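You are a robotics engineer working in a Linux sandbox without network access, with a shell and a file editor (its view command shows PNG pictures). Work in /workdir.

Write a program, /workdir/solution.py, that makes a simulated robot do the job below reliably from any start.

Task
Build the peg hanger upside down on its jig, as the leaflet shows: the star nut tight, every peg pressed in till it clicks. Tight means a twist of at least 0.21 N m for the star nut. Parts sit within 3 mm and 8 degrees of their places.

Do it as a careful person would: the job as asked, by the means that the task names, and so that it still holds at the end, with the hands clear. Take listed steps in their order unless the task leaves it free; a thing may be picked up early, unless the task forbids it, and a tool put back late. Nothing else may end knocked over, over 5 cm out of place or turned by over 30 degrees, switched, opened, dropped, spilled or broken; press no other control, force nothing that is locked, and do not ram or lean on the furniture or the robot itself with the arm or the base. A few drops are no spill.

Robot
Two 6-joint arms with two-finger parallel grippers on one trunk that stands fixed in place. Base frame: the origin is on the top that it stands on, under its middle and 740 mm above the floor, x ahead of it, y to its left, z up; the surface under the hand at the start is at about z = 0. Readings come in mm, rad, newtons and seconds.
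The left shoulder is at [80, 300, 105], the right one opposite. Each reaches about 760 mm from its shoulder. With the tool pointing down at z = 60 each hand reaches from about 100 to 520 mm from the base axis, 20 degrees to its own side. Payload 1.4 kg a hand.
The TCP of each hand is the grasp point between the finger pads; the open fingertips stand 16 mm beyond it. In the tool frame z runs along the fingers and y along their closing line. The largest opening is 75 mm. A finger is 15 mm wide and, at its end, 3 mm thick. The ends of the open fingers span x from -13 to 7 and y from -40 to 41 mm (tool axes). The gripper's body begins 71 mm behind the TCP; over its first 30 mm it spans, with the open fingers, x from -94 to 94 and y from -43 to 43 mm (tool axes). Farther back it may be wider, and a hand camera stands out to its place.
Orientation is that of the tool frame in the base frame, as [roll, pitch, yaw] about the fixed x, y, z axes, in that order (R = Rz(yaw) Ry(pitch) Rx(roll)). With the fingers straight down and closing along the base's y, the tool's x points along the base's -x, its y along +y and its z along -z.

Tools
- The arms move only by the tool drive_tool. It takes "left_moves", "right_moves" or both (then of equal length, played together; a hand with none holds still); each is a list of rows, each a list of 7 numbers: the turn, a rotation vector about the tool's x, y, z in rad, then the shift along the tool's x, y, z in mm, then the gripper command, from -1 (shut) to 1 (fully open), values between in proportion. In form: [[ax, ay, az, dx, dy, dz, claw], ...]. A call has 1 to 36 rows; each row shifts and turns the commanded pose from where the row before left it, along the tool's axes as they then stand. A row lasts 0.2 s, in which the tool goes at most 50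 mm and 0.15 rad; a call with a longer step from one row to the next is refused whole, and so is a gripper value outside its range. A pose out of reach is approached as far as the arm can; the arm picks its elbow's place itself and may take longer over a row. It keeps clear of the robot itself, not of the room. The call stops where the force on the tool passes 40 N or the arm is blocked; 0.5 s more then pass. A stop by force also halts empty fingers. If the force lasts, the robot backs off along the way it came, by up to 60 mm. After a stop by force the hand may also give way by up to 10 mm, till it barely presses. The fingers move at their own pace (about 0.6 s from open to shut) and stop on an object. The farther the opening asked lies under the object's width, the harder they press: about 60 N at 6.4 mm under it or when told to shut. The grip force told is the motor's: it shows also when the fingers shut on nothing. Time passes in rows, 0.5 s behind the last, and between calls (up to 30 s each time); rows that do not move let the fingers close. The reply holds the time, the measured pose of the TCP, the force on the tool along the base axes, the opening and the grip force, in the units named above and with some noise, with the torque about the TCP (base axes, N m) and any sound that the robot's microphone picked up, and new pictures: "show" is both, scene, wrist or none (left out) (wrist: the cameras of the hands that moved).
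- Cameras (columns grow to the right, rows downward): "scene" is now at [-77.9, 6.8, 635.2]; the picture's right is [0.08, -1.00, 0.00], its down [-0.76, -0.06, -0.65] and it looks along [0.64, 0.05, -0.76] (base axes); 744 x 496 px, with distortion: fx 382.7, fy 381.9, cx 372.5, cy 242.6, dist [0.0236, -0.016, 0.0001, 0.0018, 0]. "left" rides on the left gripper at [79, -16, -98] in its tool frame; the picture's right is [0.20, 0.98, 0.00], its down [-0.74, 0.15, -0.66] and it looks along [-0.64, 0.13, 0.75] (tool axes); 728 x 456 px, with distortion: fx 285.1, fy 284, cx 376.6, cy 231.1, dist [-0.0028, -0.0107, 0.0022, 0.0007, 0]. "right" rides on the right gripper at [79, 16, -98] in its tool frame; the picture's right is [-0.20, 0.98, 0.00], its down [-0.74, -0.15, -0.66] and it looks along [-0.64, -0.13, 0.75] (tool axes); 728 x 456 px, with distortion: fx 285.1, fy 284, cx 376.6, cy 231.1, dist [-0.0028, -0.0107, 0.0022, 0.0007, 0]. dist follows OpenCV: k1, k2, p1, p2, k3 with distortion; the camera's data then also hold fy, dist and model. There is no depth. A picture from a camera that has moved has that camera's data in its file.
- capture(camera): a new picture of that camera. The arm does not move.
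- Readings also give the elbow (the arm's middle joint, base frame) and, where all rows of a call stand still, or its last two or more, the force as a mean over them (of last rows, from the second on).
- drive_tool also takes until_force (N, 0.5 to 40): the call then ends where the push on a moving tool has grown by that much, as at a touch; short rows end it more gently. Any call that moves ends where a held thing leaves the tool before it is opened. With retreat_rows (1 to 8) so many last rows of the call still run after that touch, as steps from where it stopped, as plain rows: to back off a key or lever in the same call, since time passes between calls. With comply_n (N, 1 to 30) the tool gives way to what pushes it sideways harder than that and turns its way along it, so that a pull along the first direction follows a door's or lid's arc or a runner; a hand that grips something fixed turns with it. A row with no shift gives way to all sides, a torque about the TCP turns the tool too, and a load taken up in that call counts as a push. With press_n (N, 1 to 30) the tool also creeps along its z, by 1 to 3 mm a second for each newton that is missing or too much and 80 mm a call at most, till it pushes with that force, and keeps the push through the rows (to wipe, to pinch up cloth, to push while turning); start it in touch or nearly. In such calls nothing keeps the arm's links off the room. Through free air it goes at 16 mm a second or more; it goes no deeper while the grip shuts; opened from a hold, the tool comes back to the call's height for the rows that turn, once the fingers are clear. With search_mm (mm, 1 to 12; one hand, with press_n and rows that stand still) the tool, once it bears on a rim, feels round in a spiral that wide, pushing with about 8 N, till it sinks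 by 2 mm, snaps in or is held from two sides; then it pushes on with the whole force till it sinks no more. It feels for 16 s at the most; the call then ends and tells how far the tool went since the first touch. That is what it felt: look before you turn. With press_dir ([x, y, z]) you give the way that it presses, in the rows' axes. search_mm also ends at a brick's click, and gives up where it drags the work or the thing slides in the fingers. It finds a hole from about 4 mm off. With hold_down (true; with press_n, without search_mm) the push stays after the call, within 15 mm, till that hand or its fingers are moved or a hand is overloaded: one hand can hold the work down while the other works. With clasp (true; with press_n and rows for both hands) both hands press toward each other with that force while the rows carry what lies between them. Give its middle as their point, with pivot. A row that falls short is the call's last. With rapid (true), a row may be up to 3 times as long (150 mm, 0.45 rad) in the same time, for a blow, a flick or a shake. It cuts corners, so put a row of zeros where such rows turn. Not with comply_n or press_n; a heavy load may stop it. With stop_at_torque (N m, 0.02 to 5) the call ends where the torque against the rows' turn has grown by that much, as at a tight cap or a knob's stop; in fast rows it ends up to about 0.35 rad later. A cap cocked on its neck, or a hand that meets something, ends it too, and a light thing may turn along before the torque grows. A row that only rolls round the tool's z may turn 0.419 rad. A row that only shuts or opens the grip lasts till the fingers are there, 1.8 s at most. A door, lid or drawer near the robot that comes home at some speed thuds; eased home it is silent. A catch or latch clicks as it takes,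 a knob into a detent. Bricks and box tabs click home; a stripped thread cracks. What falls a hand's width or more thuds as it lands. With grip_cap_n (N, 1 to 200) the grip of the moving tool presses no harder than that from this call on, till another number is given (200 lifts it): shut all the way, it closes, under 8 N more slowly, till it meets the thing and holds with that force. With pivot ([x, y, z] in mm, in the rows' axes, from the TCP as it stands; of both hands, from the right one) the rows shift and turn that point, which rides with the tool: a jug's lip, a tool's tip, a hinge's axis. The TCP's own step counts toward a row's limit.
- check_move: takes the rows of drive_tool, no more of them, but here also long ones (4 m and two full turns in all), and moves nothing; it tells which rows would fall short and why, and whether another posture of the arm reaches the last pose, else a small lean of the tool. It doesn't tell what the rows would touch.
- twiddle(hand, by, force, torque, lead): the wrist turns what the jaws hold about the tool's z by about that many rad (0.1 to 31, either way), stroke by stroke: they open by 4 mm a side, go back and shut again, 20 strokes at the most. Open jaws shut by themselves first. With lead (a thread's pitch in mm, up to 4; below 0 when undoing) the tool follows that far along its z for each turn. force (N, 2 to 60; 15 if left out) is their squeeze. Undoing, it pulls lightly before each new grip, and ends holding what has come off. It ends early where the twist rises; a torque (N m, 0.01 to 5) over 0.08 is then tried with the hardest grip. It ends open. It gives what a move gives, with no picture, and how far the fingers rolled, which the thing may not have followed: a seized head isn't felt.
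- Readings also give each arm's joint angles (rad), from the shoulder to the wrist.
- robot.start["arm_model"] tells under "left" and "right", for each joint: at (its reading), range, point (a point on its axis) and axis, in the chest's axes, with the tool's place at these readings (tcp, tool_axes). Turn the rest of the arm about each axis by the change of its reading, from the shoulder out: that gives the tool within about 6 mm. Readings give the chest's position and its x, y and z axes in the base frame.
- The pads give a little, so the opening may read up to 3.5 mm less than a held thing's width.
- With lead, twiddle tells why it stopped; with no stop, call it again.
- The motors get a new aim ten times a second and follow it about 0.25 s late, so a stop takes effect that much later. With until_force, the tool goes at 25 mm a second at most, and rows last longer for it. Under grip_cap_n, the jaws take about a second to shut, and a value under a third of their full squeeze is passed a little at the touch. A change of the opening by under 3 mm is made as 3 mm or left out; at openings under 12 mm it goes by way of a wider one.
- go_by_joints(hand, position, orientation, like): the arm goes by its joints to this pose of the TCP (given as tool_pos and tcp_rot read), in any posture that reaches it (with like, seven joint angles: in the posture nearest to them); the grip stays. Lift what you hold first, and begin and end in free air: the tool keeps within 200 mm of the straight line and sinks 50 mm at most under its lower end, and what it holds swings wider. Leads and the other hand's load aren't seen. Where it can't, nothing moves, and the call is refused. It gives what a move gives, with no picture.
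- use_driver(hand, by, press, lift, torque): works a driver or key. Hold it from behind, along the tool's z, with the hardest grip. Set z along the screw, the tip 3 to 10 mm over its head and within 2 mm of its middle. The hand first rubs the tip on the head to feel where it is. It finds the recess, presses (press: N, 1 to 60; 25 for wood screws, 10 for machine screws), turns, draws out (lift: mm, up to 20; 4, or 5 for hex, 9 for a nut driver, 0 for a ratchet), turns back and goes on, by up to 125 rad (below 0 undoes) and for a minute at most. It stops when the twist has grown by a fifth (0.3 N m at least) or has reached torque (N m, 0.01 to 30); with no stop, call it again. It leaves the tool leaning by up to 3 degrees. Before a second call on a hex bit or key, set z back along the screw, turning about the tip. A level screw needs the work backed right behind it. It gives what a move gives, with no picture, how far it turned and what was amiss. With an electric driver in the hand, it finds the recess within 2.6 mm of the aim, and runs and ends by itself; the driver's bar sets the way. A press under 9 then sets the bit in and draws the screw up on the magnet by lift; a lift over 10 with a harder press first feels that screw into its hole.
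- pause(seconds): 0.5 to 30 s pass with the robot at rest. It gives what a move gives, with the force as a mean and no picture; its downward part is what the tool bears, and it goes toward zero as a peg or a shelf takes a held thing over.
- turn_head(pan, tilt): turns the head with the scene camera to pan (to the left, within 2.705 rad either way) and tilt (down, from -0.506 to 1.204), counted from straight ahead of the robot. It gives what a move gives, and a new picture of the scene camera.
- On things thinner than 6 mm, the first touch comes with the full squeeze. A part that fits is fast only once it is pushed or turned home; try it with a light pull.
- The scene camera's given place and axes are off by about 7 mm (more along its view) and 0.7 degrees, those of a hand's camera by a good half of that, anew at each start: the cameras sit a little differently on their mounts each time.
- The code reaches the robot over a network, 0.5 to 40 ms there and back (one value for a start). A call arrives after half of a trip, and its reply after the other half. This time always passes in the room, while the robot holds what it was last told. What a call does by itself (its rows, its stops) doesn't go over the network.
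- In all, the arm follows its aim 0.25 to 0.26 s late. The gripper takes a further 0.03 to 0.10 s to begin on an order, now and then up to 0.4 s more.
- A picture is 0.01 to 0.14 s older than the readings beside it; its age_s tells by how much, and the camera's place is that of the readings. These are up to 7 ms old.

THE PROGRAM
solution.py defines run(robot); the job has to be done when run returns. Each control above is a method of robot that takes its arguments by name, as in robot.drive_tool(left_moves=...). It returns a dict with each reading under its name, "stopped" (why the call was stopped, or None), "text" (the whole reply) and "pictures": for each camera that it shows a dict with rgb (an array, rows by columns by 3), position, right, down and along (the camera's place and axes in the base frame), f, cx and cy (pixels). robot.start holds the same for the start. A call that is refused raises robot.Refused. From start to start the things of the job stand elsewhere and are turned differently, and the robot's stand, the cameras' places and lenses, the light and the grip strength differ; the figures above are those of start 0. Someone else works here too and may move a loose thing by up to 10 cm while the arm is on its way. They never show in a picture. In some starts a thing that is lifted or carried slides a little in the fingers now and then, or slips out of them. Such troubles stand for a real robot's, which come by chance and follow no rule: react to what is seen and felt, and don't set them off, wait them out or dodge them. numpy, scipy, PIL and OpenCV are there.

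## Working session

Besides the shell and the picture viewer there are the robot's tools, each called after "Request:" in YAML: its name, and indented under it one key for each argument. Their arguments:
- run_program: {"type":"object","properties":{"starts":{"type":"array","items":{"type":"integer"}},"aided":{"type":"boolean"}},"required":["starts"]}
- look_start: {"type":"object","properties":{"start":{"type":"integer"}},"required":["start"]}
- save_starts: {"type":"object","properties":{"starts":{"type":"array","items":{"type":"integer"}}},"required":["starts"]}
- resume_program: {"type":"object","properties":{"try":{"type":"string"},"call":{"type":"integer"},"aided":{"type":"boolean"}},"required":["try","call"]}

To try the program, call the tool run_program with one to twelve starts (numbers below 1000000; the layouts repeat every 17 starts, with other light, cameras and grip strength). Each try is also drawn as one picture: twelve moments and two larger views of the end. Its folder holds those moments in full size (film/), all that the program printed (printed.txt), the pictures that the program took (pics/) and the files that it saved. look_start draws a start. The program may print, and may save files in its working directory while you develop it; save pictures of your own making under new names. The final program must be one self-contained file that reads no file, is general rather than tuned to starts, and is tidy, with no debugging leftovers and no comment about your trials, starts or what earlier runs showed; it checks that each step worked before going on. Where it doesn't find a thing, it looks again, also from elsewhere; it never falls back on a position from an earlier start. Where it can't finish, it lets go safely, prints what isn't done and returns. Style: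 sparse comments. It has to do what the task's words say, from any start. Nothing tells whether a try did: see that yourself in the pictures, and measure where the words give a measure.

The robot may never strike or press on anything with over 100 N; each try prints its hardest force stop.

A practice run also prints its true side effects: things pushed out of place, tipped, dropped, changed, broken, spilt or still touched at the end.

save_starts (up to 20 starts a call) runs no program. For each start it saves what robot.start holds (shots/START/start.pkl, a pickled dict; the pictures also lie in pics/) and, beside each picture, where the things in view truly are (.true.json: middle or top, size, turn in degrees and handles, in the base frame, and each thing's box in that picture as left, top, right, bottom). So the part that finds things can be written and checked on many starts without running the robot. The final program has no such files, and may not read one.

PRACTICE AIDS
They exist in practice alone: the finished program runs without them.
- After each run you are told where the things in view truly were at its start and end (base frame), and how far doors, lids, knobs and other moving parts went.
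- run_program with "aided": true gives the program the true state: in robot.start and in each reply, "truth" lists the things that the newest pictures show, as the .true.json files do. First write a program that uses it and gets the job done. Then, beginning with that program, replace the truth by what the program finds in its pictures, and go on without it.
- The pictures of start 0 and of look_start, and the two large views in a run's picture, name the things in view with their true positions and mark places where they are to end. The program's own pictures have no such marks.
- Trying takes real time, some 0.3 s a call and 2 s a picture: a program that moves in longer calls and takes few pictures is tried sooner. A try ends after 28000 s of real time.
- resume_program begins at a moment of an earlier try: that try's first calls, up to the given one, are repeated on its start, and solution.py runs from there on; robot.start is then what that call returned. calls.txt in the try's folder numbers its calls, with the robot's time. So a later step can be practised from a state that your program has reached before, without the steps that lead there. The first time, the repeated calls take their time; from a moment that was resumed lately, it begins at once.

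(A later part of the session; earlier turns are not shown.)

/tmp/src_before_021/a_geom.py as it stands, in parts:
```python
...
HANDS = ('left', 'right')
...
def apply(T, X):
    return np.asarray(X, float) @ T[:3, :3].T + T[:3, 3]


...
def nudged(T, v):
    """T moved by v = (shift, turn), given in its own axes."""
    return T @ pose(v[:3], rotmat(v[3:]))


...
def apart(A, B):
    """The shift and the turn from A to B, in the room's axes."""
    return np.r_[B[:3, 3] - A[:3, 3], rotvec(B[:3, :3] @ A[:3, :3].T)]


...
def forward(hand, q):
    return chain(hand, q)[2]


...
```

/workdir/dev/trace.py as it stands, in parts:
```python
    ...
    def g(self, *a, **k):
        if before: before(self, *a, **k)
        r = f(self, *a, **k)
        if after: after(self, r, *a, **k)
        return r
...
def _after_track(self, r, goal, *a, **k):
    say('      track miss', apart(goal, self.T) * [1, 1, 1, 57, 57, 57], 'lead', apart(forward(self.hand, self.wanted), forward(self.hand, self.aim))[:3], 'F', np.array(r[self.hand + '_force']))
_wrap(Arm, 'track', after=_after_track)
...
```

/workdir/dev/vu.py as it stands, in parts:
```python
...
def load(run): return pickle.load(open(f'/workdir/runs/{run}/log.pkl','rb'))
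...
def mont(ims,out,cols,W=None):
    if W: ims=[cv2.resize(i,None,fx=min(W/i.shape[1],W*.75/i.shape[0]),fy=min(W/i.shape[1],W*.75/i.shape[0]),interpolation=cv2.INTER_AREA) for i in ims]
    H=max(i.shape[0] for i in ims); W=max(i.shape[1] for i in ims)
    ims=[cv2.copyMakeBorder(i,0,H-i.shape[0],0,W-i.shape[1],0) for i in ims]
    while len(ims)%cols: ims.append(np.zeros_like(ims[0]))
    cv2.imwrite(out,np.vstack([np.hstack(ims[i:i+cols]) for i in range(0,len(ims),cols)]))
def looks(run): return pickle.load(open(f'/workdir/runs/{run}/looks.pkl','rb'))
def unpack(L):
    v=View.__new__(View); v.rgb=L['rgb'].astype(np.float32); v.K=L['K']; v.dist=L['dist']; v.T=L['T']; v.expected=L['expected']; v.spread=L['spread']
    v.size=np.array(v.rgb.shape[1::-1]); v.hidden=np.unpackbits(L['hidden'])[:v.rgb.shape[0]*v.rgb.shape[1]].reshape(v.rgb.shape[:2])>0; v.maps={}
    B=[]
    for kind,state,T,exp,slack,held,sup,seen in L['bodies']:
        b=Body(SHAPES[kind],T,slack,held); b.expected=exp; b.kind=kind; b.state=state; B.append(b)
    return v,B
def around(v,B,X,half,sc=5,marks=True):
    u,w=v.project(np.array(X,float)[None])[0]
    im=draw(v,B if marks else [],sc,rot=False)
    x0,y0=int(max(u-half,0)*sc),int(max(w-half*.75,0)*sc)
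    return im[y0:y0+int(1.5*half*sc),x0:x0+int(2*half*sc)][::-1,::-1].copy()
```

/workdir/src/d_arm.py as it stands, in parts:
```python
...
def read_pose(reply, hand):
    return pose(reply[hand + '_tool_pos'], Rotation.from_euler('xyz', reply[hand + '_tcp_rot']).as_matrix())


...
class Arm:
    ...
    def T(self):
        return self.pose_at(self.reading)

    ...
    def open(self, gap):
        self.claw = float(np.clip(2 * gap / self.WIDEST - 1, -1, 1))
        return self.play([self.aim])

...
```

```bash
cd /workdir && awk -F'[][]' '$2>=795 && $2<=883' runs/022_start3/trace.txt | sed -e 's/ ji:.*ye\*/ ye*/' -e 's/track miss/tm/' | cut -c1-170
```

```text
[795] look#94 r cam [-0.1 -0.2 -0.6  0.0 -0.1 -0.3] hu:0.65/78 ye*:0.71/86
[795]       hold moved (tool axes) [ 0.2  0.2 -0.3] [-0.2 -0.3 -0.0] part at [ -1.1  80.1 161.7] [-1.8 -0.1 88.0]
[797]       tm [ 2.0 -2.9 -0.5 -0.1  0.2  0.4] lead [-3.0  3.8 -1.2] F [ 1.9 -0.1  1.1]
[798]       tm [ 1.8 -2.4  1.2  0.1 -0.1 -0.0] lead [-3.9  4.0 -0.9] F [-0.8 -0.6  0.5]
[799]       tm [ 1.4 -1.7 -0.5  0.0 -0.1  0.0] lead [-3.9  4.0 -1.6] F [2.8 1.1 2.6]
[800] look#95 r cam [-0.4  0.1 -0.0  0.0 -0.2 -0.0] hu:0.71/86 ye*:0.71/87
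[800]       hold moved (tool axes) [ 0.3  0.0 -0.5] [ 0.4 -0.4  0.3] part at [  1.5  86.4 126.0] [-0.8 -0.2 86.9]
[801]       tm [ 0.7 -1.3  0.7  0.2 -0.3 -0.1] lead [-3.9  4.0 -1.2] F [-1.5 -0.7 -1.8]
[802]       tm [ 0.7 -1.5  1.3  0.1 -0.2 -0.1] lead [-3.9  4.0 -1.2] F [0.2 0.9 2.6]
[803]       tm [ 0.7 -1.5  3.8  0.2 -0.3 -0.1] lead [-3.9  4.0 -1.2] F [1.5 1.0 4.2]
[804]       tm [ 0.7 -1.8  6.2  0.1 -0.4 -0.2] lead [-3.9  4.0 -1.1] F [1.6 1.3 7.9]
[804]    . dab off [1.04, -1.71, 0.68] F [1.6 1.3 7.9]
[805] look#96 r cam [ 0.4  0.1 -0.2 -0.1  0.1 -0.1] hu:0.69/88 ye*:0.70/81
[805]       hold moved (tool axes) [-0.0 -0.1  0.3] [ 0.2  0.6 -0.2] part at [  0.5  83.5 122.8] [-0.4  0.3 87.6]
[805]    . rim off [3.81, -4.68, 0.0]
[806]       tm [ 0.3 -0.9 -1.6 -0.4  0.5 -0.2] lead [-3.8  4.0 -1.1] F [ 1.1  2.1 -0.1]
[807]       tm [ 1.5 -1.9 -0.7 -0.5  0.4  0.3] lead [-3.9  4.0 -0.1] F [ 1.5 -0.1  0.4]
[808]       tm [ 1.8 -2.6  0.7 -0.1 -0.0 -0.2] lead [-3.9  4.0  0.4] F [3.2 0.9 3.0]
[809]       tm [ 1.8 -2.2  0.7  0.0 -0.1 -0.2] lead [-3.9  4.0 -0.2] F [-0.9  0.4 -0.7]
[810]       tm [ 1.2 -2.2 -0.2  0.0 -0.0  0.0] lead [-3.9  4.0 -0.8] F [-0.1  0.3  0.6]
[811]       tm [ 1.2 -2.2 -0.2  0.1  0.0 -0.0] lead [-3.9  4.0 -0.6] F [ 0.3 -0.5 -0.2]
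[811]    settle False miss [ 1.2 -2.1 -0.2] lag [ 33.6  -1.2   2.8   1.5  -9.0 -35.1]
[812] look#97 r cam [-0.1  0.0  0.1  0.0 -0.1 -0.0] hu:0.69/87 ye*:0.70/80
[812]       hold moved (tool axes) [-0.0  0.0 -0.0] [ 0.0  0.0 -0.0] part at [  1.1  86.6 124.4] [-0.1 -0.2 87.3]
[813]       tm [ 1.3 -2.4 -0.2 -0.0 -0.0 -0.1] lead [-3.9  4.0 -0.5] F [2.0 0.0 1.6]
[814]       tm [ 1.6 -2.5 -0.3 -0.1 -0.0  0.3] lead [-3.9  4.0 -0.3] F [-0.1  0.6 -0.8]
[815]       tm [ 1.2 -2.8 -0.2 -0.1  0.0  0.2] lead [-3.9  4.0 -0.0] F [-2.3 -1.8 -4.1]
[816]       tm [ 1.1 -2.7 -0.3 -0.2  0.0 -0.1] lead [-3.9  4.0  0.2] F [-0.4 -0.2 -1.4]
[816]    settle False miss [ 1.0 -2.8 -0.3] lag [ 32.7   1.4  -2.9   5.3  -5.9 -37.4]
[817]       tm [ 1.3 -2.2  1.8 -0.1 -0.0 -0.1] lead [-3.9  4.0  0.2] F [1.1 0.3 0.3]
[818]       tm [ 1.6 -2.1  3.0 -0.1 -0.0 -0.1] lead [-3.9  4.0  0.2] F [ 1.9 -0.1  2.7]
[819]       tm [ 1.6 -2.5  5.4  0.1 -0.1 -0.1] lead [-3.8  4.0  0.3] F [-1.7 -0.1  3.7]
[819]    . dab off [1.74, -2.42, -0.08] F [-1.7 -0.1  3.7]
[820]       tm [ 0.5 -2.7 -0.7 -0.1  0.5 -0.1] lead [-3.8  4.0  0.3] F [-1.1  0.1 -1.3]
[821]       tm [ 1.1 -2.9  0.1  0.1  0.2 -0.0] lead [-3.9  4.0  0.8] F [-0.5 -1.1 -1.5]
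[822]       tm [ 0.6 -2.2  0.3 -0.4 -0.0  0.1] lead [-3.9  4.0  0.7] F [0.5 0.8 0.4]
[823]       tm [ 0.3 -1.9  0.3 -0.1  0.2  0.1] lead [-3.9  4.0  0.4] F [-0.8  0.0 -1.2]
[824]       tm [ 0.6 -2.1  0.3 -0.1  0.0  0.1] lead [-3.9  4.0  0.2] F [2.6 1.2 0.6]
[825]       tm [ 0.8 -1.2  0.4 -0.1 -0.0  0.2] lead [-3.9  4.0 -0.1] F [3.8 1.0 2.9]
[825]    settle False miss [ 0.8 -1.3  0.4] lag [ 28.9  -6.0   7.1  -2.6  -9.4 -38.3]
[826] look#98 r cam [-0.3 -0.3  0.1  0.1 -0.1 -0.0] hu:0.69/86 ye*:0.70/79
[826]       hold moved (tool axes) [-0.0  0.0 -0.0] [ 0.0  0.0 -0.0] part at [  1.2  87.4 124.6] [-0.1  0.0 87.6]
[827]       tm [ 0.9 -1.6 -0.1 -0.2  0.0  0.1] lead [-3.9  4.0 -0.4] F [ 1.8 -0.2  0.8]
[828]       tm [ 0.7 -1.0 -0.1  0.1  0.1 -0.1] lead [-3.9  4.0 -0.4] F [3.1 1.4 2.6]
[829]       tm [ 0.8 -1.5 -0.1  0.1 -0.0 -0.1] lead [-3.9  4.0 -0.4] F [0.3 0.9 1.2]
[830]       tm [ 0.8 -1.5 -0.2  0.1 -0.0 -0.1] lead [-3.9  4.0 -0.3] F [-0.1  0.1 -0.4]
[830]    settle False miss [ 0.9 -1.4 -0.2] lag [ 33.7  -0.5   0.9   3.5 -13.9 -35.9]
[831]       tm [ 1.2 -1.6  2.2 -0.2 -0.2 -0.1] lead [-3.9  4.0 -0.3] F [ 0.8 -0.6  0.4]
[832]       tm [ 0.9 -1.4  2.7 -0.3 -0.1 -0.1] lead [-3.9  4.0 -0.3] F [ 0.6 -1.0  3.1]
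[833]       tm [ 1.1 -1.7  5.1 -0.3 -0.1 -0.1] lead [-3.9  4.0 -0.3] F [1.1 0.7 3.8]
[833]    . dab off [1.1, -1.89, -0.43] F [1.1 0.7 3.8]
[834]       tm [ 0.4 -2.7 -0.4 -0.1  0.2 -0.2] lead [-3.8  3.9 -0.3] F [-1.8  0.3 -1.7]
[835]       tm [ 0.9 -2.8 -0.3 -0.4  0.1  0.0] lead [-3.9  4.0 -0.0] F [-2.2 -1.1 -2.7]
[836]       tm [ 1.1 -2.6 -0.1 -0.4  0.1  0.0] lead [-3.9  4.0  0.2] F [-1.5 -1.1 -1.7]
[837]       tm [ 1.1 -2.4  0.0 -0.1  0.2 -0.2] lead [-3.9  4.0  0.2] F [-0.6 -0.3 -0.4]
[838]       tm [ 1.5 -2.0  1.1 -0.1  0.1 -0.0] lead [-3.9  4.0  0.2] F [-1.1 -0.9 -1.6]
[839]       tm [ 1.2 -1.7  0.1 -0.1 -0.2  0.2] lead [-3.9  4.0 -0.7] F [2.9 1.1 4.5]
[839]    settle False miss [ 1.4 -1.7  0.1] lag [ 29.6  -5.7   7.7  -2.2  -5.2 -32.2]
[840] look#99 r cam [-0.1  0.0 -0.0 -0.0 -0.0  0.0] hu:0.70/97 ye*:0.71/80
[840]       hold moved (tool axes) [-0.0  0.0 -0.0] [ 0.0  0.0 -0.0] part at [  2.5  86.3 124.8] [-0.3 -0.1 87.6]
[841]       tm [ 1.4 -2.0  0.3 -0.0 -0.1  0.1] lead [-3.9  4.0 -0.7] F [ 0.6 -0.5 -0.8]
[842]       tm [ 1.4 -2.0  0.3 -0.0 -0.1  0.1] lead [-3.9  4.0 -0.9] F [-0.3  0.2 -0.4]
[843]       tm [ 1.4 -2.0  0.3 -0.0 -0.1  0.1] lead [-3.9  4.0 -1.1] F [ 0.0 -0.7 -0.5]
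[844]       tm [ 0.7 -1.4 -0.3 -0.1  0.3 -0.0] lead [-3.9  4.0 -1.3] F [1.8 0.7 2.5]
[844]    settle False miss [ 0.5 -1.5 -0.3] lag [ 27.3  -4.3   7.9  -3.5  -5.8 -34.6]
[845]       tm [ 1.4 -2.3  1.1 -0.1  0.2 -0.3] lead [-3.9  4.0 -1.3] F [2.5 2.6 4.9]
[846]       tm [ 1.1 -1.6  2.9 -0.2  0.2 -0.1] lead [-3.9  4.0 -1.3] F [3.3 1.3 5.8]
[847]       tm [ 1.0 -2.1  5.3  0.1 -0.2 -0.2] lead [-3.8  4.0 -1.2] F [ 1.2 -0.1  6.0]
[847]    . dab off [1.09, -1.98, -0.19] F [ 1.2 -0.1  6.0]
[848]       tm [ 0.5 -1.1 -1.6 -0.1  0.3 -0.1] lead [-3.8  4.0 -1.2] F [-3.7 -1.2 -5.2]
[849]       tm [ 1.0 -2.4 -1.2  0.0  0.1 -0.3] lead [-3.9  4.0 -0.2] F [-0.7 -1.5 -1.1]
[850]       tm [ 1.3 -2.1  0.9  0.0  0.1 -0.0] lead [-3.9  4.0  0.7] F [-1.5 -1.6 -1.7]
[851]       tm [ 1.4 -2.3  0.8  0.0  0.1 -0.0] lead [-3.9  4.0  0.0] F [-0.8  0.3 -0.7]
[852]       tm [ 1.3 -2.0  0.8  0.0  0.1  0.0] lead [-3.9  4.0 -0.6] F [-1.3 -0.8 -0.8]
[853]       tm [ 1.1 -1.4  0.7 -0.1 -0.0  0.2] lead [-3.9  4.0 -1.3] F [-1.1 -2.0 -3.2]
[853]    settle False miss [ 1.1 -1.5  0.7] lag [ 34.1  -2.3   9.8  -3.5 -14.3 -35.5]
[854] look#100 r cam [-0.2 -0.1 -0.1  0.1 -0.1 -0.1] hu:0.72/95 ye*:0.70/79
[854]       hold moved (tool axes) [-0.0  0.0 -0.0] [ 0.0  0.0 -0.0] part at [  2.4  87.9 125.1] [-0.1  0.0 87.6]
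[855]       tm [ 1.3 -2.2  0.3 -0.2  0.0  0.3] lead [-3.9  4.0 -1.9] F [-0.2  0.4  0.2]
[856]       tm [ 1.0 -1.5  0.3 -0.1  0.1 -0.2] lead [-3.9  4.0 -2.1] F [0.7 0.7 1.2]
[857]       tm [ 0.8 -1.9 -0.8 -0.2  0.1  0.1] lead [-3.9  4.0 -2.4] F [ 0.4 -0.3  1.5]
[858]       tm [ 0.8 -1.9 -0.8 -0.2  0.1  0.1] lead [-3.9  4.0 -1.7] F [0.3 0.2 1.1]
[858]    settle False miss [ 0.8 -2.0 -0.8] lag [ 32.4  -3.2   6.3  -2.6 -10.8 -37.5]
[859]       tm [ 1.3 -1.6  0.8 -0.3  0.1 -0.0] lead [-3.9  4.0 -1.7] F [0.9 0.3 2.4]
[860]       tm [ 1.4 -1.9  2.9 -0.1 -0.1 -0.0] lead [-3.9  4.0 -1.7] F [0.9 0.7 4.1]
[861]       tm [ 1.1 -1.8  5.3 -0.1 -0.1 -0.0] lead [-3.9  4.0 -1.7] F [2.6 0.5 7.1]
[861]    . dab off [1.22, -1.78, -0.2] F [2.6 0.5 7.1]
[862]       tm [-0.6 -1.7 -1.3 -0.1  0.3 -0.1] lead [-3.8  3.9 -1.7] F [-1.8 -0.1 -1.7]
[863]       tm [ 1.0 -2.4 -1.4 -0.2  0.1  0.0] lead [-3.4  4.0 -0.9] F [ 0.2 -1.0 -0.8]
[864]       tm [ 0.6 -3.0 -0.1 -0.2  0.2 -0.1] lead [-3.9  4.0  0.2] F [-0.6 -0.2 -2.0]
[865]       tm [ 0.7 -2.0  0.2 -0.3  0.0  0.0] lead [-3.9  4.0  0.2] F [1.2 0.3 0.2]
[866]       tm [ 0.6 -2.1  1.0  0.1 -0.3 -0.0] lead [-3.9  4.0  0.1] F [1.1 0.7 0.6]
[867]       tm [ 0.3 -2.4 -0.2 -0.0  0.1 -0.2] lead [-3.9  4.0 -0.7] F [-2.4 -1.4 -2.0]
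[867]    settle False miss [ 0.2 -2.4 -0.2] lag [ 32.0  -0.7   2.6  -1.7  -6.7 -29.6]
[868] look#101 r cam [ 0.3 -0.0  0.0 -0.0  0.2 -0.1] hu:0.72/96 ye*:0.68/78
[868]       hold moved (tool axes) [-0.0  0.0 -0.0] [ 0.0  0.0 -0.0] part at [  0.7  89.7 124.3] [-0.0 -0.2 87.5]
[869]       tm [-0.1 -2.1 -0.1 -0.0  0.1  0.2] lead [-3.9  4.0 -0.5] F [-3.3  0.1 -3.0]
[870]       tm [ 0.2 -2.0  0.0 -0.1  0.0  0.1] lead [-3.7  4.0 -0.4] F [0.9 1.5 0.7]
[871]       tm [ 0.2 -2.1  0.0 -0.1  0.0  0.1] lead [-3.7  4.0 -0.4] F [-1.3  0.3 -1.1]
[872]       tm [ 0.2 -2.1  0.0 -0.1  0.0  0.1] lead [-3.8  4.0 -0.4] F [ 0.4 -0.3 -1.0]
[872]    settle False miss [ 0.2 -2.2  0.0] lag [ 28.6  -2.1   3.6  -3.2  -5.8 -34.9]
[873]       tm [ 1.5 -1.4  1.4 -0.0 -0.1  0.2] lead [-3.7  4.0 -0.4] F [1.9 0.2 0.6]
[874]       tm [ 0.5 -0.7  2.3  0.3  0.0  0.1] lead [-3.9  4.0 -0.4] F [-0.9  1.5  0.2]
[875]       tm [ 0.5 -0.8  3.7  0.4 -0.1  0.1] lead [-3.8  4.0 -0.4] F [1.7 1.1 3.1]
[875]    . dab off [0.61, -0.47, -1.83] F [1.7 1.1 3.1]
[881]     drive_tool None ['heard: snap']
[883]    PRESS True height 0.2
```

```bash
cd /workdir && export OMP_NUM_THREADS=1; cat > dev/drift.py <<'EOF'
exec(open('/workdir/dev/vu.py').read())
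run=sys.argv[1]; C=pickle.load(open(f'/workdir/runs/{run}/calls.pkl','rb'))
st=pickle.load(open(sorted(glob.glob(f'/workdir/runs/{run}/cp_*'))[0],'rb'))
aim={h:forward(h,a['aim']) for h,a in zip(HANDS,st['arms'])}; D={h:[] for h in HANDS}
for n,(tool,kw,r) in enumerate(C):
    for h in HANDS:
        if h+'_moves' in kw:
            for row in kw[h+'_moves']: aim[h]=nudged(aim[h],np.r_[row[3:6],row[:3]])
            D[h].append(np.r_[n+1,apart(read_pose(r,h),aim[h])*[1,1,1,57,57,57],len(kw[h+'_moves'])])
step=int(sys.argv[2]); lo,hi=map(int,sys.argv[3:5])
for h in HANDS:
    d=np.array([x for x in D[h] if lo<=x[0]<=hi]); print(h)
    for i in range(0,len(d),step): print(int(d[i,0]),np.median(d[i:i+step,1:7],0).round(1),int(d[i:i+step,7].max()))
EOF
python dev/drift.py 022_start3 30 0 1300; python dev/drift.py 022_start1 50 0 1300
```

```text
left
1 [ 0.1  0.7 -1.4 -0.   0.1  0.2] 25
right
2 [ 0.3  0.2 -0.2  0.2 -0.2 -0.1] 21
53 [ 1.  -0.4 -0.8  0.1 -0.2 -0. ] 19
91 [ 1.   0.4  0.8  0.2 -0.2 -0. ] 16
124 [ 0.6  0.1 -1.1  0.2 -0.1  0.1] 22
173 [ 0.2  0.5  0.2  0.2 -0.3  0.1] 20
210 [ 0.2  0.1  1.2  0.  -0.3 -0.2] 13
246 [-0.2  1.   0.8  0.1 -0.3 -0.2] 18
279 [-0.1  1.   0.5 -0.2 -0.2 -0.4] 18
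310 [-0.2  2.5  0.1 -0.4 -0.4 -0.5] 18
341 [-2.8  4.8  0.1 -0.4  0.1 -0.3] 19
374 [-0.3  2.1 -1.2 -1.  -0.4 -0.4] 19
408 [-4.   5.8  0.2 -0.4  0.2 -0.3] 15
441 [-4.2  5.2  0.1 -0.3  0.1 -0.3] 20
474 [-0.2  2.  -1.  -0.6 -0.4 -0.3] 17
512 [-5.3  5.6  0.  -0.2  0.1 -0.2] 12
548 [-5.1  5.8 -0.4 -0.3  0.1 -0.1] 11
580 [-4.9  5.9 -0.3 -0.3  0.1 -0.2] 22
616 [-4.8  5.6 -1.  -0.3 -0.  -0.2] 2
648 [-5.5  4.8 -1.  -0.3  0.  -0.4] 11
681 [-6.1  5.5  0.3 -0.3  0.  -0.3] 10
716 [-5.4  5.3 -0.4 -0.2  0.2 -0.3] 2
749 [-5.3  5.  -0.  -0.2  0.1 -0.2] 12
782 [-5.4  5.8  0.1 -0.3  0.2 -0.2] 19
817 [-4.8  6.  -0.6 -0.1  0.2 -0.2] 2
849 [-4.9  5.9 -1.5 -0.3  0.1 -0.2] 2
881 [-5.7  5.1 -0.  -0.6  0.  -0.3] 21
917 [-5.   4.8 -1.9 -0.4  0.3 -0.3] 17
950 [-4.9  5.9  0.5 -0.4  0.2 -0.3] 13
985 [-4.9  6.4 -0.3 -0.3  0.1 -0.2] 2
1018 [-5.   5.9 -1.1 -0.2  0.4 -0.3] 4
1049 [-5.1  4.9 -0.1 -0.3  0.1 -0.2] 10
1086 [-5.   5.2 -0.9 -0.3  0.3 -0.2] 2
1118 [-4.9  5.2 -0.5 -0.3  0.1 -0.1] 9
1150 [-4.6  5.2 -0.6 -0.4  0.3 -0.1] 22
1186 [-4.8  4.7 -0.7 -0.6  0.2 -0.1] 20
1219 [-8.   5.7 -7.9 -0.5  2.3 -0.1] 16
1255 [-7.8  6.  -7.9 -0.7  2.4 -0. ] 1
1287 [-8.8  6.5 -7.8 -0.5  2.7 -0.2] 1
left
1 [-0.8  0.2  0.1 -0.2  0.1 -0. ] 22
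78 [-0.1  0.9 -0.   0.  -0.1 -0. ] 15
139 [-0.4  1.2  1.4 -0.2 -0.2 -0.1] 15
198 [-0.5  0.7  0.4 -0.  -0.1 -0.2] 18
284 [-1.3  0.4 -0.4 -0.1  0.2 -0.3] 18
337 [-2.2  0.9 -0.3 -0.3  0.1 -0.2] 25
440 [-3.6  1.6 -0.3 -0.2 -0.  -0.1] 27
713 [-4.4  2.6 -1.9  0.1  0.5 -0.1] 32
right
2 [-0.1  0.6 -0.2  0.  -0.1  0. ] 21
394 [-0.8  0.5 -0.1  0.2 -0.1 -0.1] 24
517 [-1.2  0.7 -0.8  0.1 -0.1  0. ] 13
576 [-1.7  0.9 -2.5  0.1  0.1  0. ] 18
634 [-1.3  0.8 -3.1  0.1 -0.1  0. ] 15
741 [-1.1  0.4 -2.7  0.1  0.  -0. ] 21
802 [-1.7  0.1 -2.8 -0.1 -0.1  0.1] 18
862 [-1.5  1.5 -4.1 -0.   0.2 -0. ] 2
917 [-0.6  0.9 -2.1  0.1 -0.1 -0.1] 20
986 [-0.8  1.1 -1.9  0.   0.1 -0. ] 2
1041 [ 0.3  1.3 -1.4  0.1  0.1 -0.1] 8
1099 [-0.4  1.2 -2.5  0.   0.2  0.1] 8
1155 [-0.6  1.1 -0.6 -0.2  0.1  0.2] 22
```

```bash
cd /workdir && export OMP_NUM_THREADS=1; python dev/drift.py 022_start3 1 1208 1226; sed -n '1216,1222p' runs/022_start3/calls.txt | cut -c1-400; python - <<'EOF'
exec(open('/workdir/dev/vu.py').read())
C=pickle.load(open('/workdir/runs/022_start3/calls.pkl','rb'))
for n in range(1214,1223):
    tool,kw,r=C[n]; print(n+1,tool,len(kw.get('right_moves',[])),r['t'],np.array(r['right_joint angles']),r['right_tool_pos'],[l for l in r['text'].split('\n') if not re.match('(left|right)|chest|head|t:',l)])
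for n in range(300,308):
    tool,kw,r=C[n]; print(n+1,tool,len(kw.get('right_moves',[])),np.round(kw.get('right_moves',[[0]])[-1],4).tolist())
EOF
```

```text
left
right
1209 [-4.8  5.  -2.  -0.2  0.4  0.2] 7
1210 [-4.6  4.2  2.5 -0.5 -0.1  0.2] 1
1211 [-5.1  4.6  3.3 -0.6 -0.2 -0. ] 1
1212 [-5.2  4.7  2.3 -0.6 -0.  -0.2] 1
1213 [-5.1  4.7  2.1 -0.6  0.  -0.4] 1
1214 [-4.9  4.4  3.3 -0.5 -0.  -0.1] 1
1215 [-5.   4.3  4.4 -0.5 -0.1  0.1] 1
1216 [-5.   5.   3.3 -0.5  0.1 -0. ] 1
1217 [-5.4  4.7  2.5 -0.6  0.3 -0.1] 1
1218 [-5.4  4.6  1.7 -0.6  0.4 -0.3] 1
1219 [-5.4  4.9  1.3 -0.4  0.2 -0.3] 2
1220 [-3.3  3.6  3.1 -0.5 -0.3  0.1] 4
1221 [-4.6  4.8  1.2 -0.2  0.2  0.1] 3
1223 [-5.9  7.7  2.1 -0.5  0.1 -0.1] 16
1225 [-3.8  7.3 -1.2 -0.4  0.2 -0.1] 6
1226 [-5.1  6.3  0.1 -0.7  0.1 -0.3] 1
1216 1224.5 s drive_tool
1217 1225.2 s drive_tool
1218 1226.0 s drive_tool
1219 1227.1 s drive_tool
1220 1228.5 s drive_tool
1221 1229.6 s drive_tool
1222 1229.6 s capture
1215 drive_tool 1 1223.8 [-0.89  0.43  0.    1.59  1.    1.22 -1.13] [319.9, -586.9, 48.5] []
1216 drive_tool 1 1224.5 [-0.89  0.43  0.    1.58  1.01  1.22 -1.14] [319.9, -587.5, 50.7] []
1217 drive_tool 1 1225.2 [-0.89  0.43  0.    1.58  1.01  1.22 -1.14] [320.3, -587.2, 50.8] []
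1218 drive_tool 1 1226.0 [-0.89  0.43  0.    1.58  1.01  1.22 -1.14] [320.3, -587.2, 50.8] []
1219 drive_tool 2 1227.1 [-0.89  0.43  0.    1.58  1.01  1.22 -1.14] [320.3, -587.5, 51.2] []
1220 drive_tool 4 1228.5 [-0.89  0.45  0.    1.51  1.07  1.22 -1.14] [323.5, -590.7, 61.7] []
1221 drive_tool 3 1229.6 [-0.89  0.46  0.    1.36  1.21  1.21 -1.14] [327.9, -595.2, 94.8] []Traceback (most recent call last):
  File "<stdin>", line 4, in <module>
KeyError: 't'
```

```bash
cd /workdir && export OMP_NUM_THREADS=1; awk -F'[][]' '$2>=1203 && $2<=1245' runs/022_start3/trace.txt | sed -e 's/track miss/tm/' | cut -c1-210; python - <<'EOF'
exec(open('/workdir/dev/vu.py').read())
L=looks('022_start3'); ims=[]
for l in [l for l in L if 1203<l['n']<1245][1:7]:
    v,B=unpack(l); g=[b for b in B if b.kind=='green'][0]
    X=apply(v.T@g.T if g.held else g.T,[0,0,5])
    ims+= [around(v,B,X,100,3,marks=m) for m in (False,True)]
mont(ims,'/tmp/l.png',4,480)
EOF
```

```text
[1203] PICK right green[333, -582, 18]98 lean 20 w 12.0 at [ 0.0  3.0 28.1] heading -90 real 1618
[1206] look#138 r cam [ 1.0 -1.0  1.3 -0.1  0.1  0.5] ji:0.76/17 st:0.81/54 re:0.74/47 gr:0.76/78 ba:0.74/35
[1208] look#139 r cam [ 0.4 -0.7  1.0 -0.1  0.1  0.2] ji:0.77/26 st:0.82/62 re:0.75/54 gr:0.68/108 ba:0.77/44
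[1210]       tm [ 1.9 -1.0 -3.8  0.4  0.4 -0.1] lead [-2.8  3.1 -1.3] F [ 1.3 -2.2  1.0]
[1211]       tm [ 1.4 -0.7 -2.5  0.3  0.2  0.2] lead [-3.8  3.9  0.8] F [ 1.2 -1.7  0.7]
[1212]       tm [ 1.3 -0.6 -0.2  0.1 -0.0  0.2] lead [-3.9  4.1  2.1] F [ 2.0 -2.4  0.6]
[1213]       tm [ 1.2 -0.6 -0.1  0.1 -0.0  0.2] lead [-3.9  4.1  2.1] F [ 1.6 -2.1  0.7]
[1214]       tm [ 1.0 -0.3 -1.4 -0.1  0.1 -0.2] lead [-3.9  4.1  1.9] F [ 1.6 -2.8  0.8]
[1215]       tm [ 1.1 -0.2 -1.5 -0.1  0.1 -0.2] lead [-3.9  4.1  2.9] F [-0.4  0.6 -0.7]
[1216]       tm [ 1.1 -0.8  0.6  0.0 -0.2  0.1] lead [-3.9  4.1  3.9] F [ 0.1  0.7 -1.2]
[1217]       tm [ 1.5 -0.5  0.7  0.1 -0.1  0.1] lead [-3.9  4.1  3.2] F [-1.2  2.5 -0.8]
[1218]       tm [ 1.5 -0.5  0.7  0.0 -0.2  0.2] lead [-3.9  4.1  2.4] F [-1.1  1.5 -0.2]
[1218]    settle False miss [ 1.5 -0.5  0.7] lag [  2.2 -31.7  37.8 -11.2 -12.9  -6.4]
[1219]    . shut 13.4 55.4
[1222] look#140 r cam [ 0.3 -0.4  0.8 -0.0  0.1  0.1] ji:0.76/29 st:0.82/60 re:0.60/73 ba:0.72/49 gr*:0.62/66
[1222]       hold moved (tool axes) [ 1.6 -0.6 -0.1] [-0.5 -3.9 -1.3] part at [-242.7 -244.7   61.8] [-3.7 -4.0 63.8]
[1224] look#141 r cam [-0.5  0.1 -0.1  0.0  0.0 -0.3] hu:0.67/22 ji:0.63/102 ye:0.80/86 ye:0.82/108 ye:0.83/108 re:0.55/15 re:0.82/72 re:0.81/76 ba:0.74/125 ba:0.76/93 ba:0.75/34 di:0.77/75 nu:0.72/182 gr*:0.60
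[1224]       hold moved (tool axes) [-0.0  0.2 -0.3] [-0.2 -0.1 -0.3] part at [ -1.7 -13.3 202.7] [-5.0 -0.8 90.5]
[1226]       tm [ 3.0 -2.3 -0.9  0.4  0.1  0.3] lead [-2.2  4.0 -0.7] F [ 2.4 -0.9  1.2]
[1227]       tm [ 1.8 -2.4  1.3  0.1 -0.1 -0.0] lead [-3.9  4.0 -0.3] F [5.5 0.1 5.4]
[1228]       tm [ 1.5 -2.2  3.7 -0.1 -0.6  0.1] lead [-3.9  4.0 -1.1] F [-0.5 -0.8  5.0]
[1229] look#142 r cam [-0.2  0.2 -0.9 -0.0 -0.3 -0.1] hu:0.67/36 ji:0.79/107 ye:0.85/30 ye:0.83/142 ye:0.81/146 re:0.79/88 re:0.84/82 ba:0.76/131 ba:0.77/144 ba:0.54/14 di:0.79/122 nu:0.74/200 gr*:0.71/68
[1229]       hold moved (tool axes) [-0.1 -0.1  0.1] [ 0.4 -0.3  0.2] part at [ -1.2  -3.6 177.5] [-1.3  0.3 90.4]
[1230]       tm [-1.4 -0.5  5.8  0.2 -1.0 -0.0] lead [-4.0  4.0 -3.3] F [-1.8  1.2  3.4]
[1231]       tm [-1.1 -0.5  8.6  0.3 -0.6 -0.0] lead [-3.2  4.0 -3.3] F [-2.0  0.5  6.2]
[1232]       tm [-1.0 -0.5 10.9  0.3 -0.6 -0.0] lead [-3.0  4.0 -3.2] F [-0.1  0.4 10.9]
[1233]       tm [-1.5 -0.7 13.5  0.4 -1.1 -0.1] lead [-3.0  4.0 -3.1] F [-0.2  1.3 11.8]
[1233]    . dab off [-0.83, -0.47, 7.86] F [-0.2  1.3 11.8]
[1234] look#143 r cam [ 0.7  0.2  0.1 -0.1  0.2 -0.0] hu:0.66/34 ji:0.80/105 ye:0.77/33 ye:0.81/142 ye:0.80/146 re:0.78/88 re:0.78/88 ba:0.75/133 ba:0.78/144 ba:0.53/14 di:0.80/116 nu:0.75/200 gr*:0.74/66
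[1234]       hold moved (tool axes) [-0.1 -0.1  0.1] [ 0.4 -0.1  0.3] part at [ -1.2  -3.9 177.2] [-1.6 -0.4 89.7]
[1234]    . rim off [4.62, -1.79, 5.36]
[1235]       tm [ 4.3 -1.0  3.2  0.2 -0.4 -0.2] lead [-2.2  4.0 -4.9] F [0.7 0.3 3.5]
[1236]       tm [ 4.3 -1.3  3.4 -0.1 -0.5 -0.0] lead [-4.0  4.0 -4.9] F [4.7 1.6 8.0]
[1237]       tm [ 4.2 -0.7  3.3 -0.1 -0.5  0.1] lead [-4.0  4.0 -4.9] F [-0.2  0.0  2.5]
[1238]       tm [ 4.2 -0.7  3.3 -0.1 -0.5  0.1] lead [-4.0  4.0 -4.9] F [-1.0 -0.4  4.0]
[1239]       tm [ 4.3 -1.3  3.3  0.0 -0.5 -0.1] lead [-4.0  4.0 -4.9] F [1.7 0.0 5.6]
[1239]    settle False miss [ 4.6 -1.3  3.2] lag [ 28.0   1.3  29.7   5.9 -10.5 -23.9]
[1240] look#144 r cam [-0.2 -0.1 -0.0  0.0 -0.0 -0.1] hu:0.64/40 ji:0.80/107 ye:0.88/24 ye:0.82/140 ye:0.81/144 re:0.81/82 re:0.81/80 ba:0.76/133 ba:0.78/142 ba:0.53/14 di:0.78/122 nu:0.75/199 gr*:0.68/67
[1240]       hold moved (tool axes) [ 0.0 -0.0 -0.0] [-0.0  0.0 -0.0] part at [  1.7  -4.5 174.6] [-0.6  0.1 89.7]
[1241]       tm [ 4.2 -1.6  3.1 -0.0 -0.8  0.1] lead [-4.0  4.0 -4.9] F [1.8 0.6 6.1]
[1242]       tm [ 4.3 -1.6  3.0 -0.0 -0.6  0.1] lead [-4.0  4.0 -4.9] F [0.4 0.0 5.1]
[1243]       tm [ 4.2 -1.7  3.1 -0.0 -0.6  0.1] lead [-4.0  4.0 -4.9] F [0.5 1.7 4.4]
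[1244]       tm [ 4.2 -1.7  3.1 -0.0 -0.6  0.1] lead [-4.0  4.0 -4.8] F [-0.8 -0.5  2.9]
[1244]    settle False miss [ 4.6 -1.7  3.1] lag [ 26.4   3.0  27.3   7.2  -6.8 -27.8]
[1245]       tm [ 4.3 -1.5  6.0 -0.0 -0.8  0.1] lead [-4.0  4.0 -4.7] F [-0.1  0.0  5.8]
```

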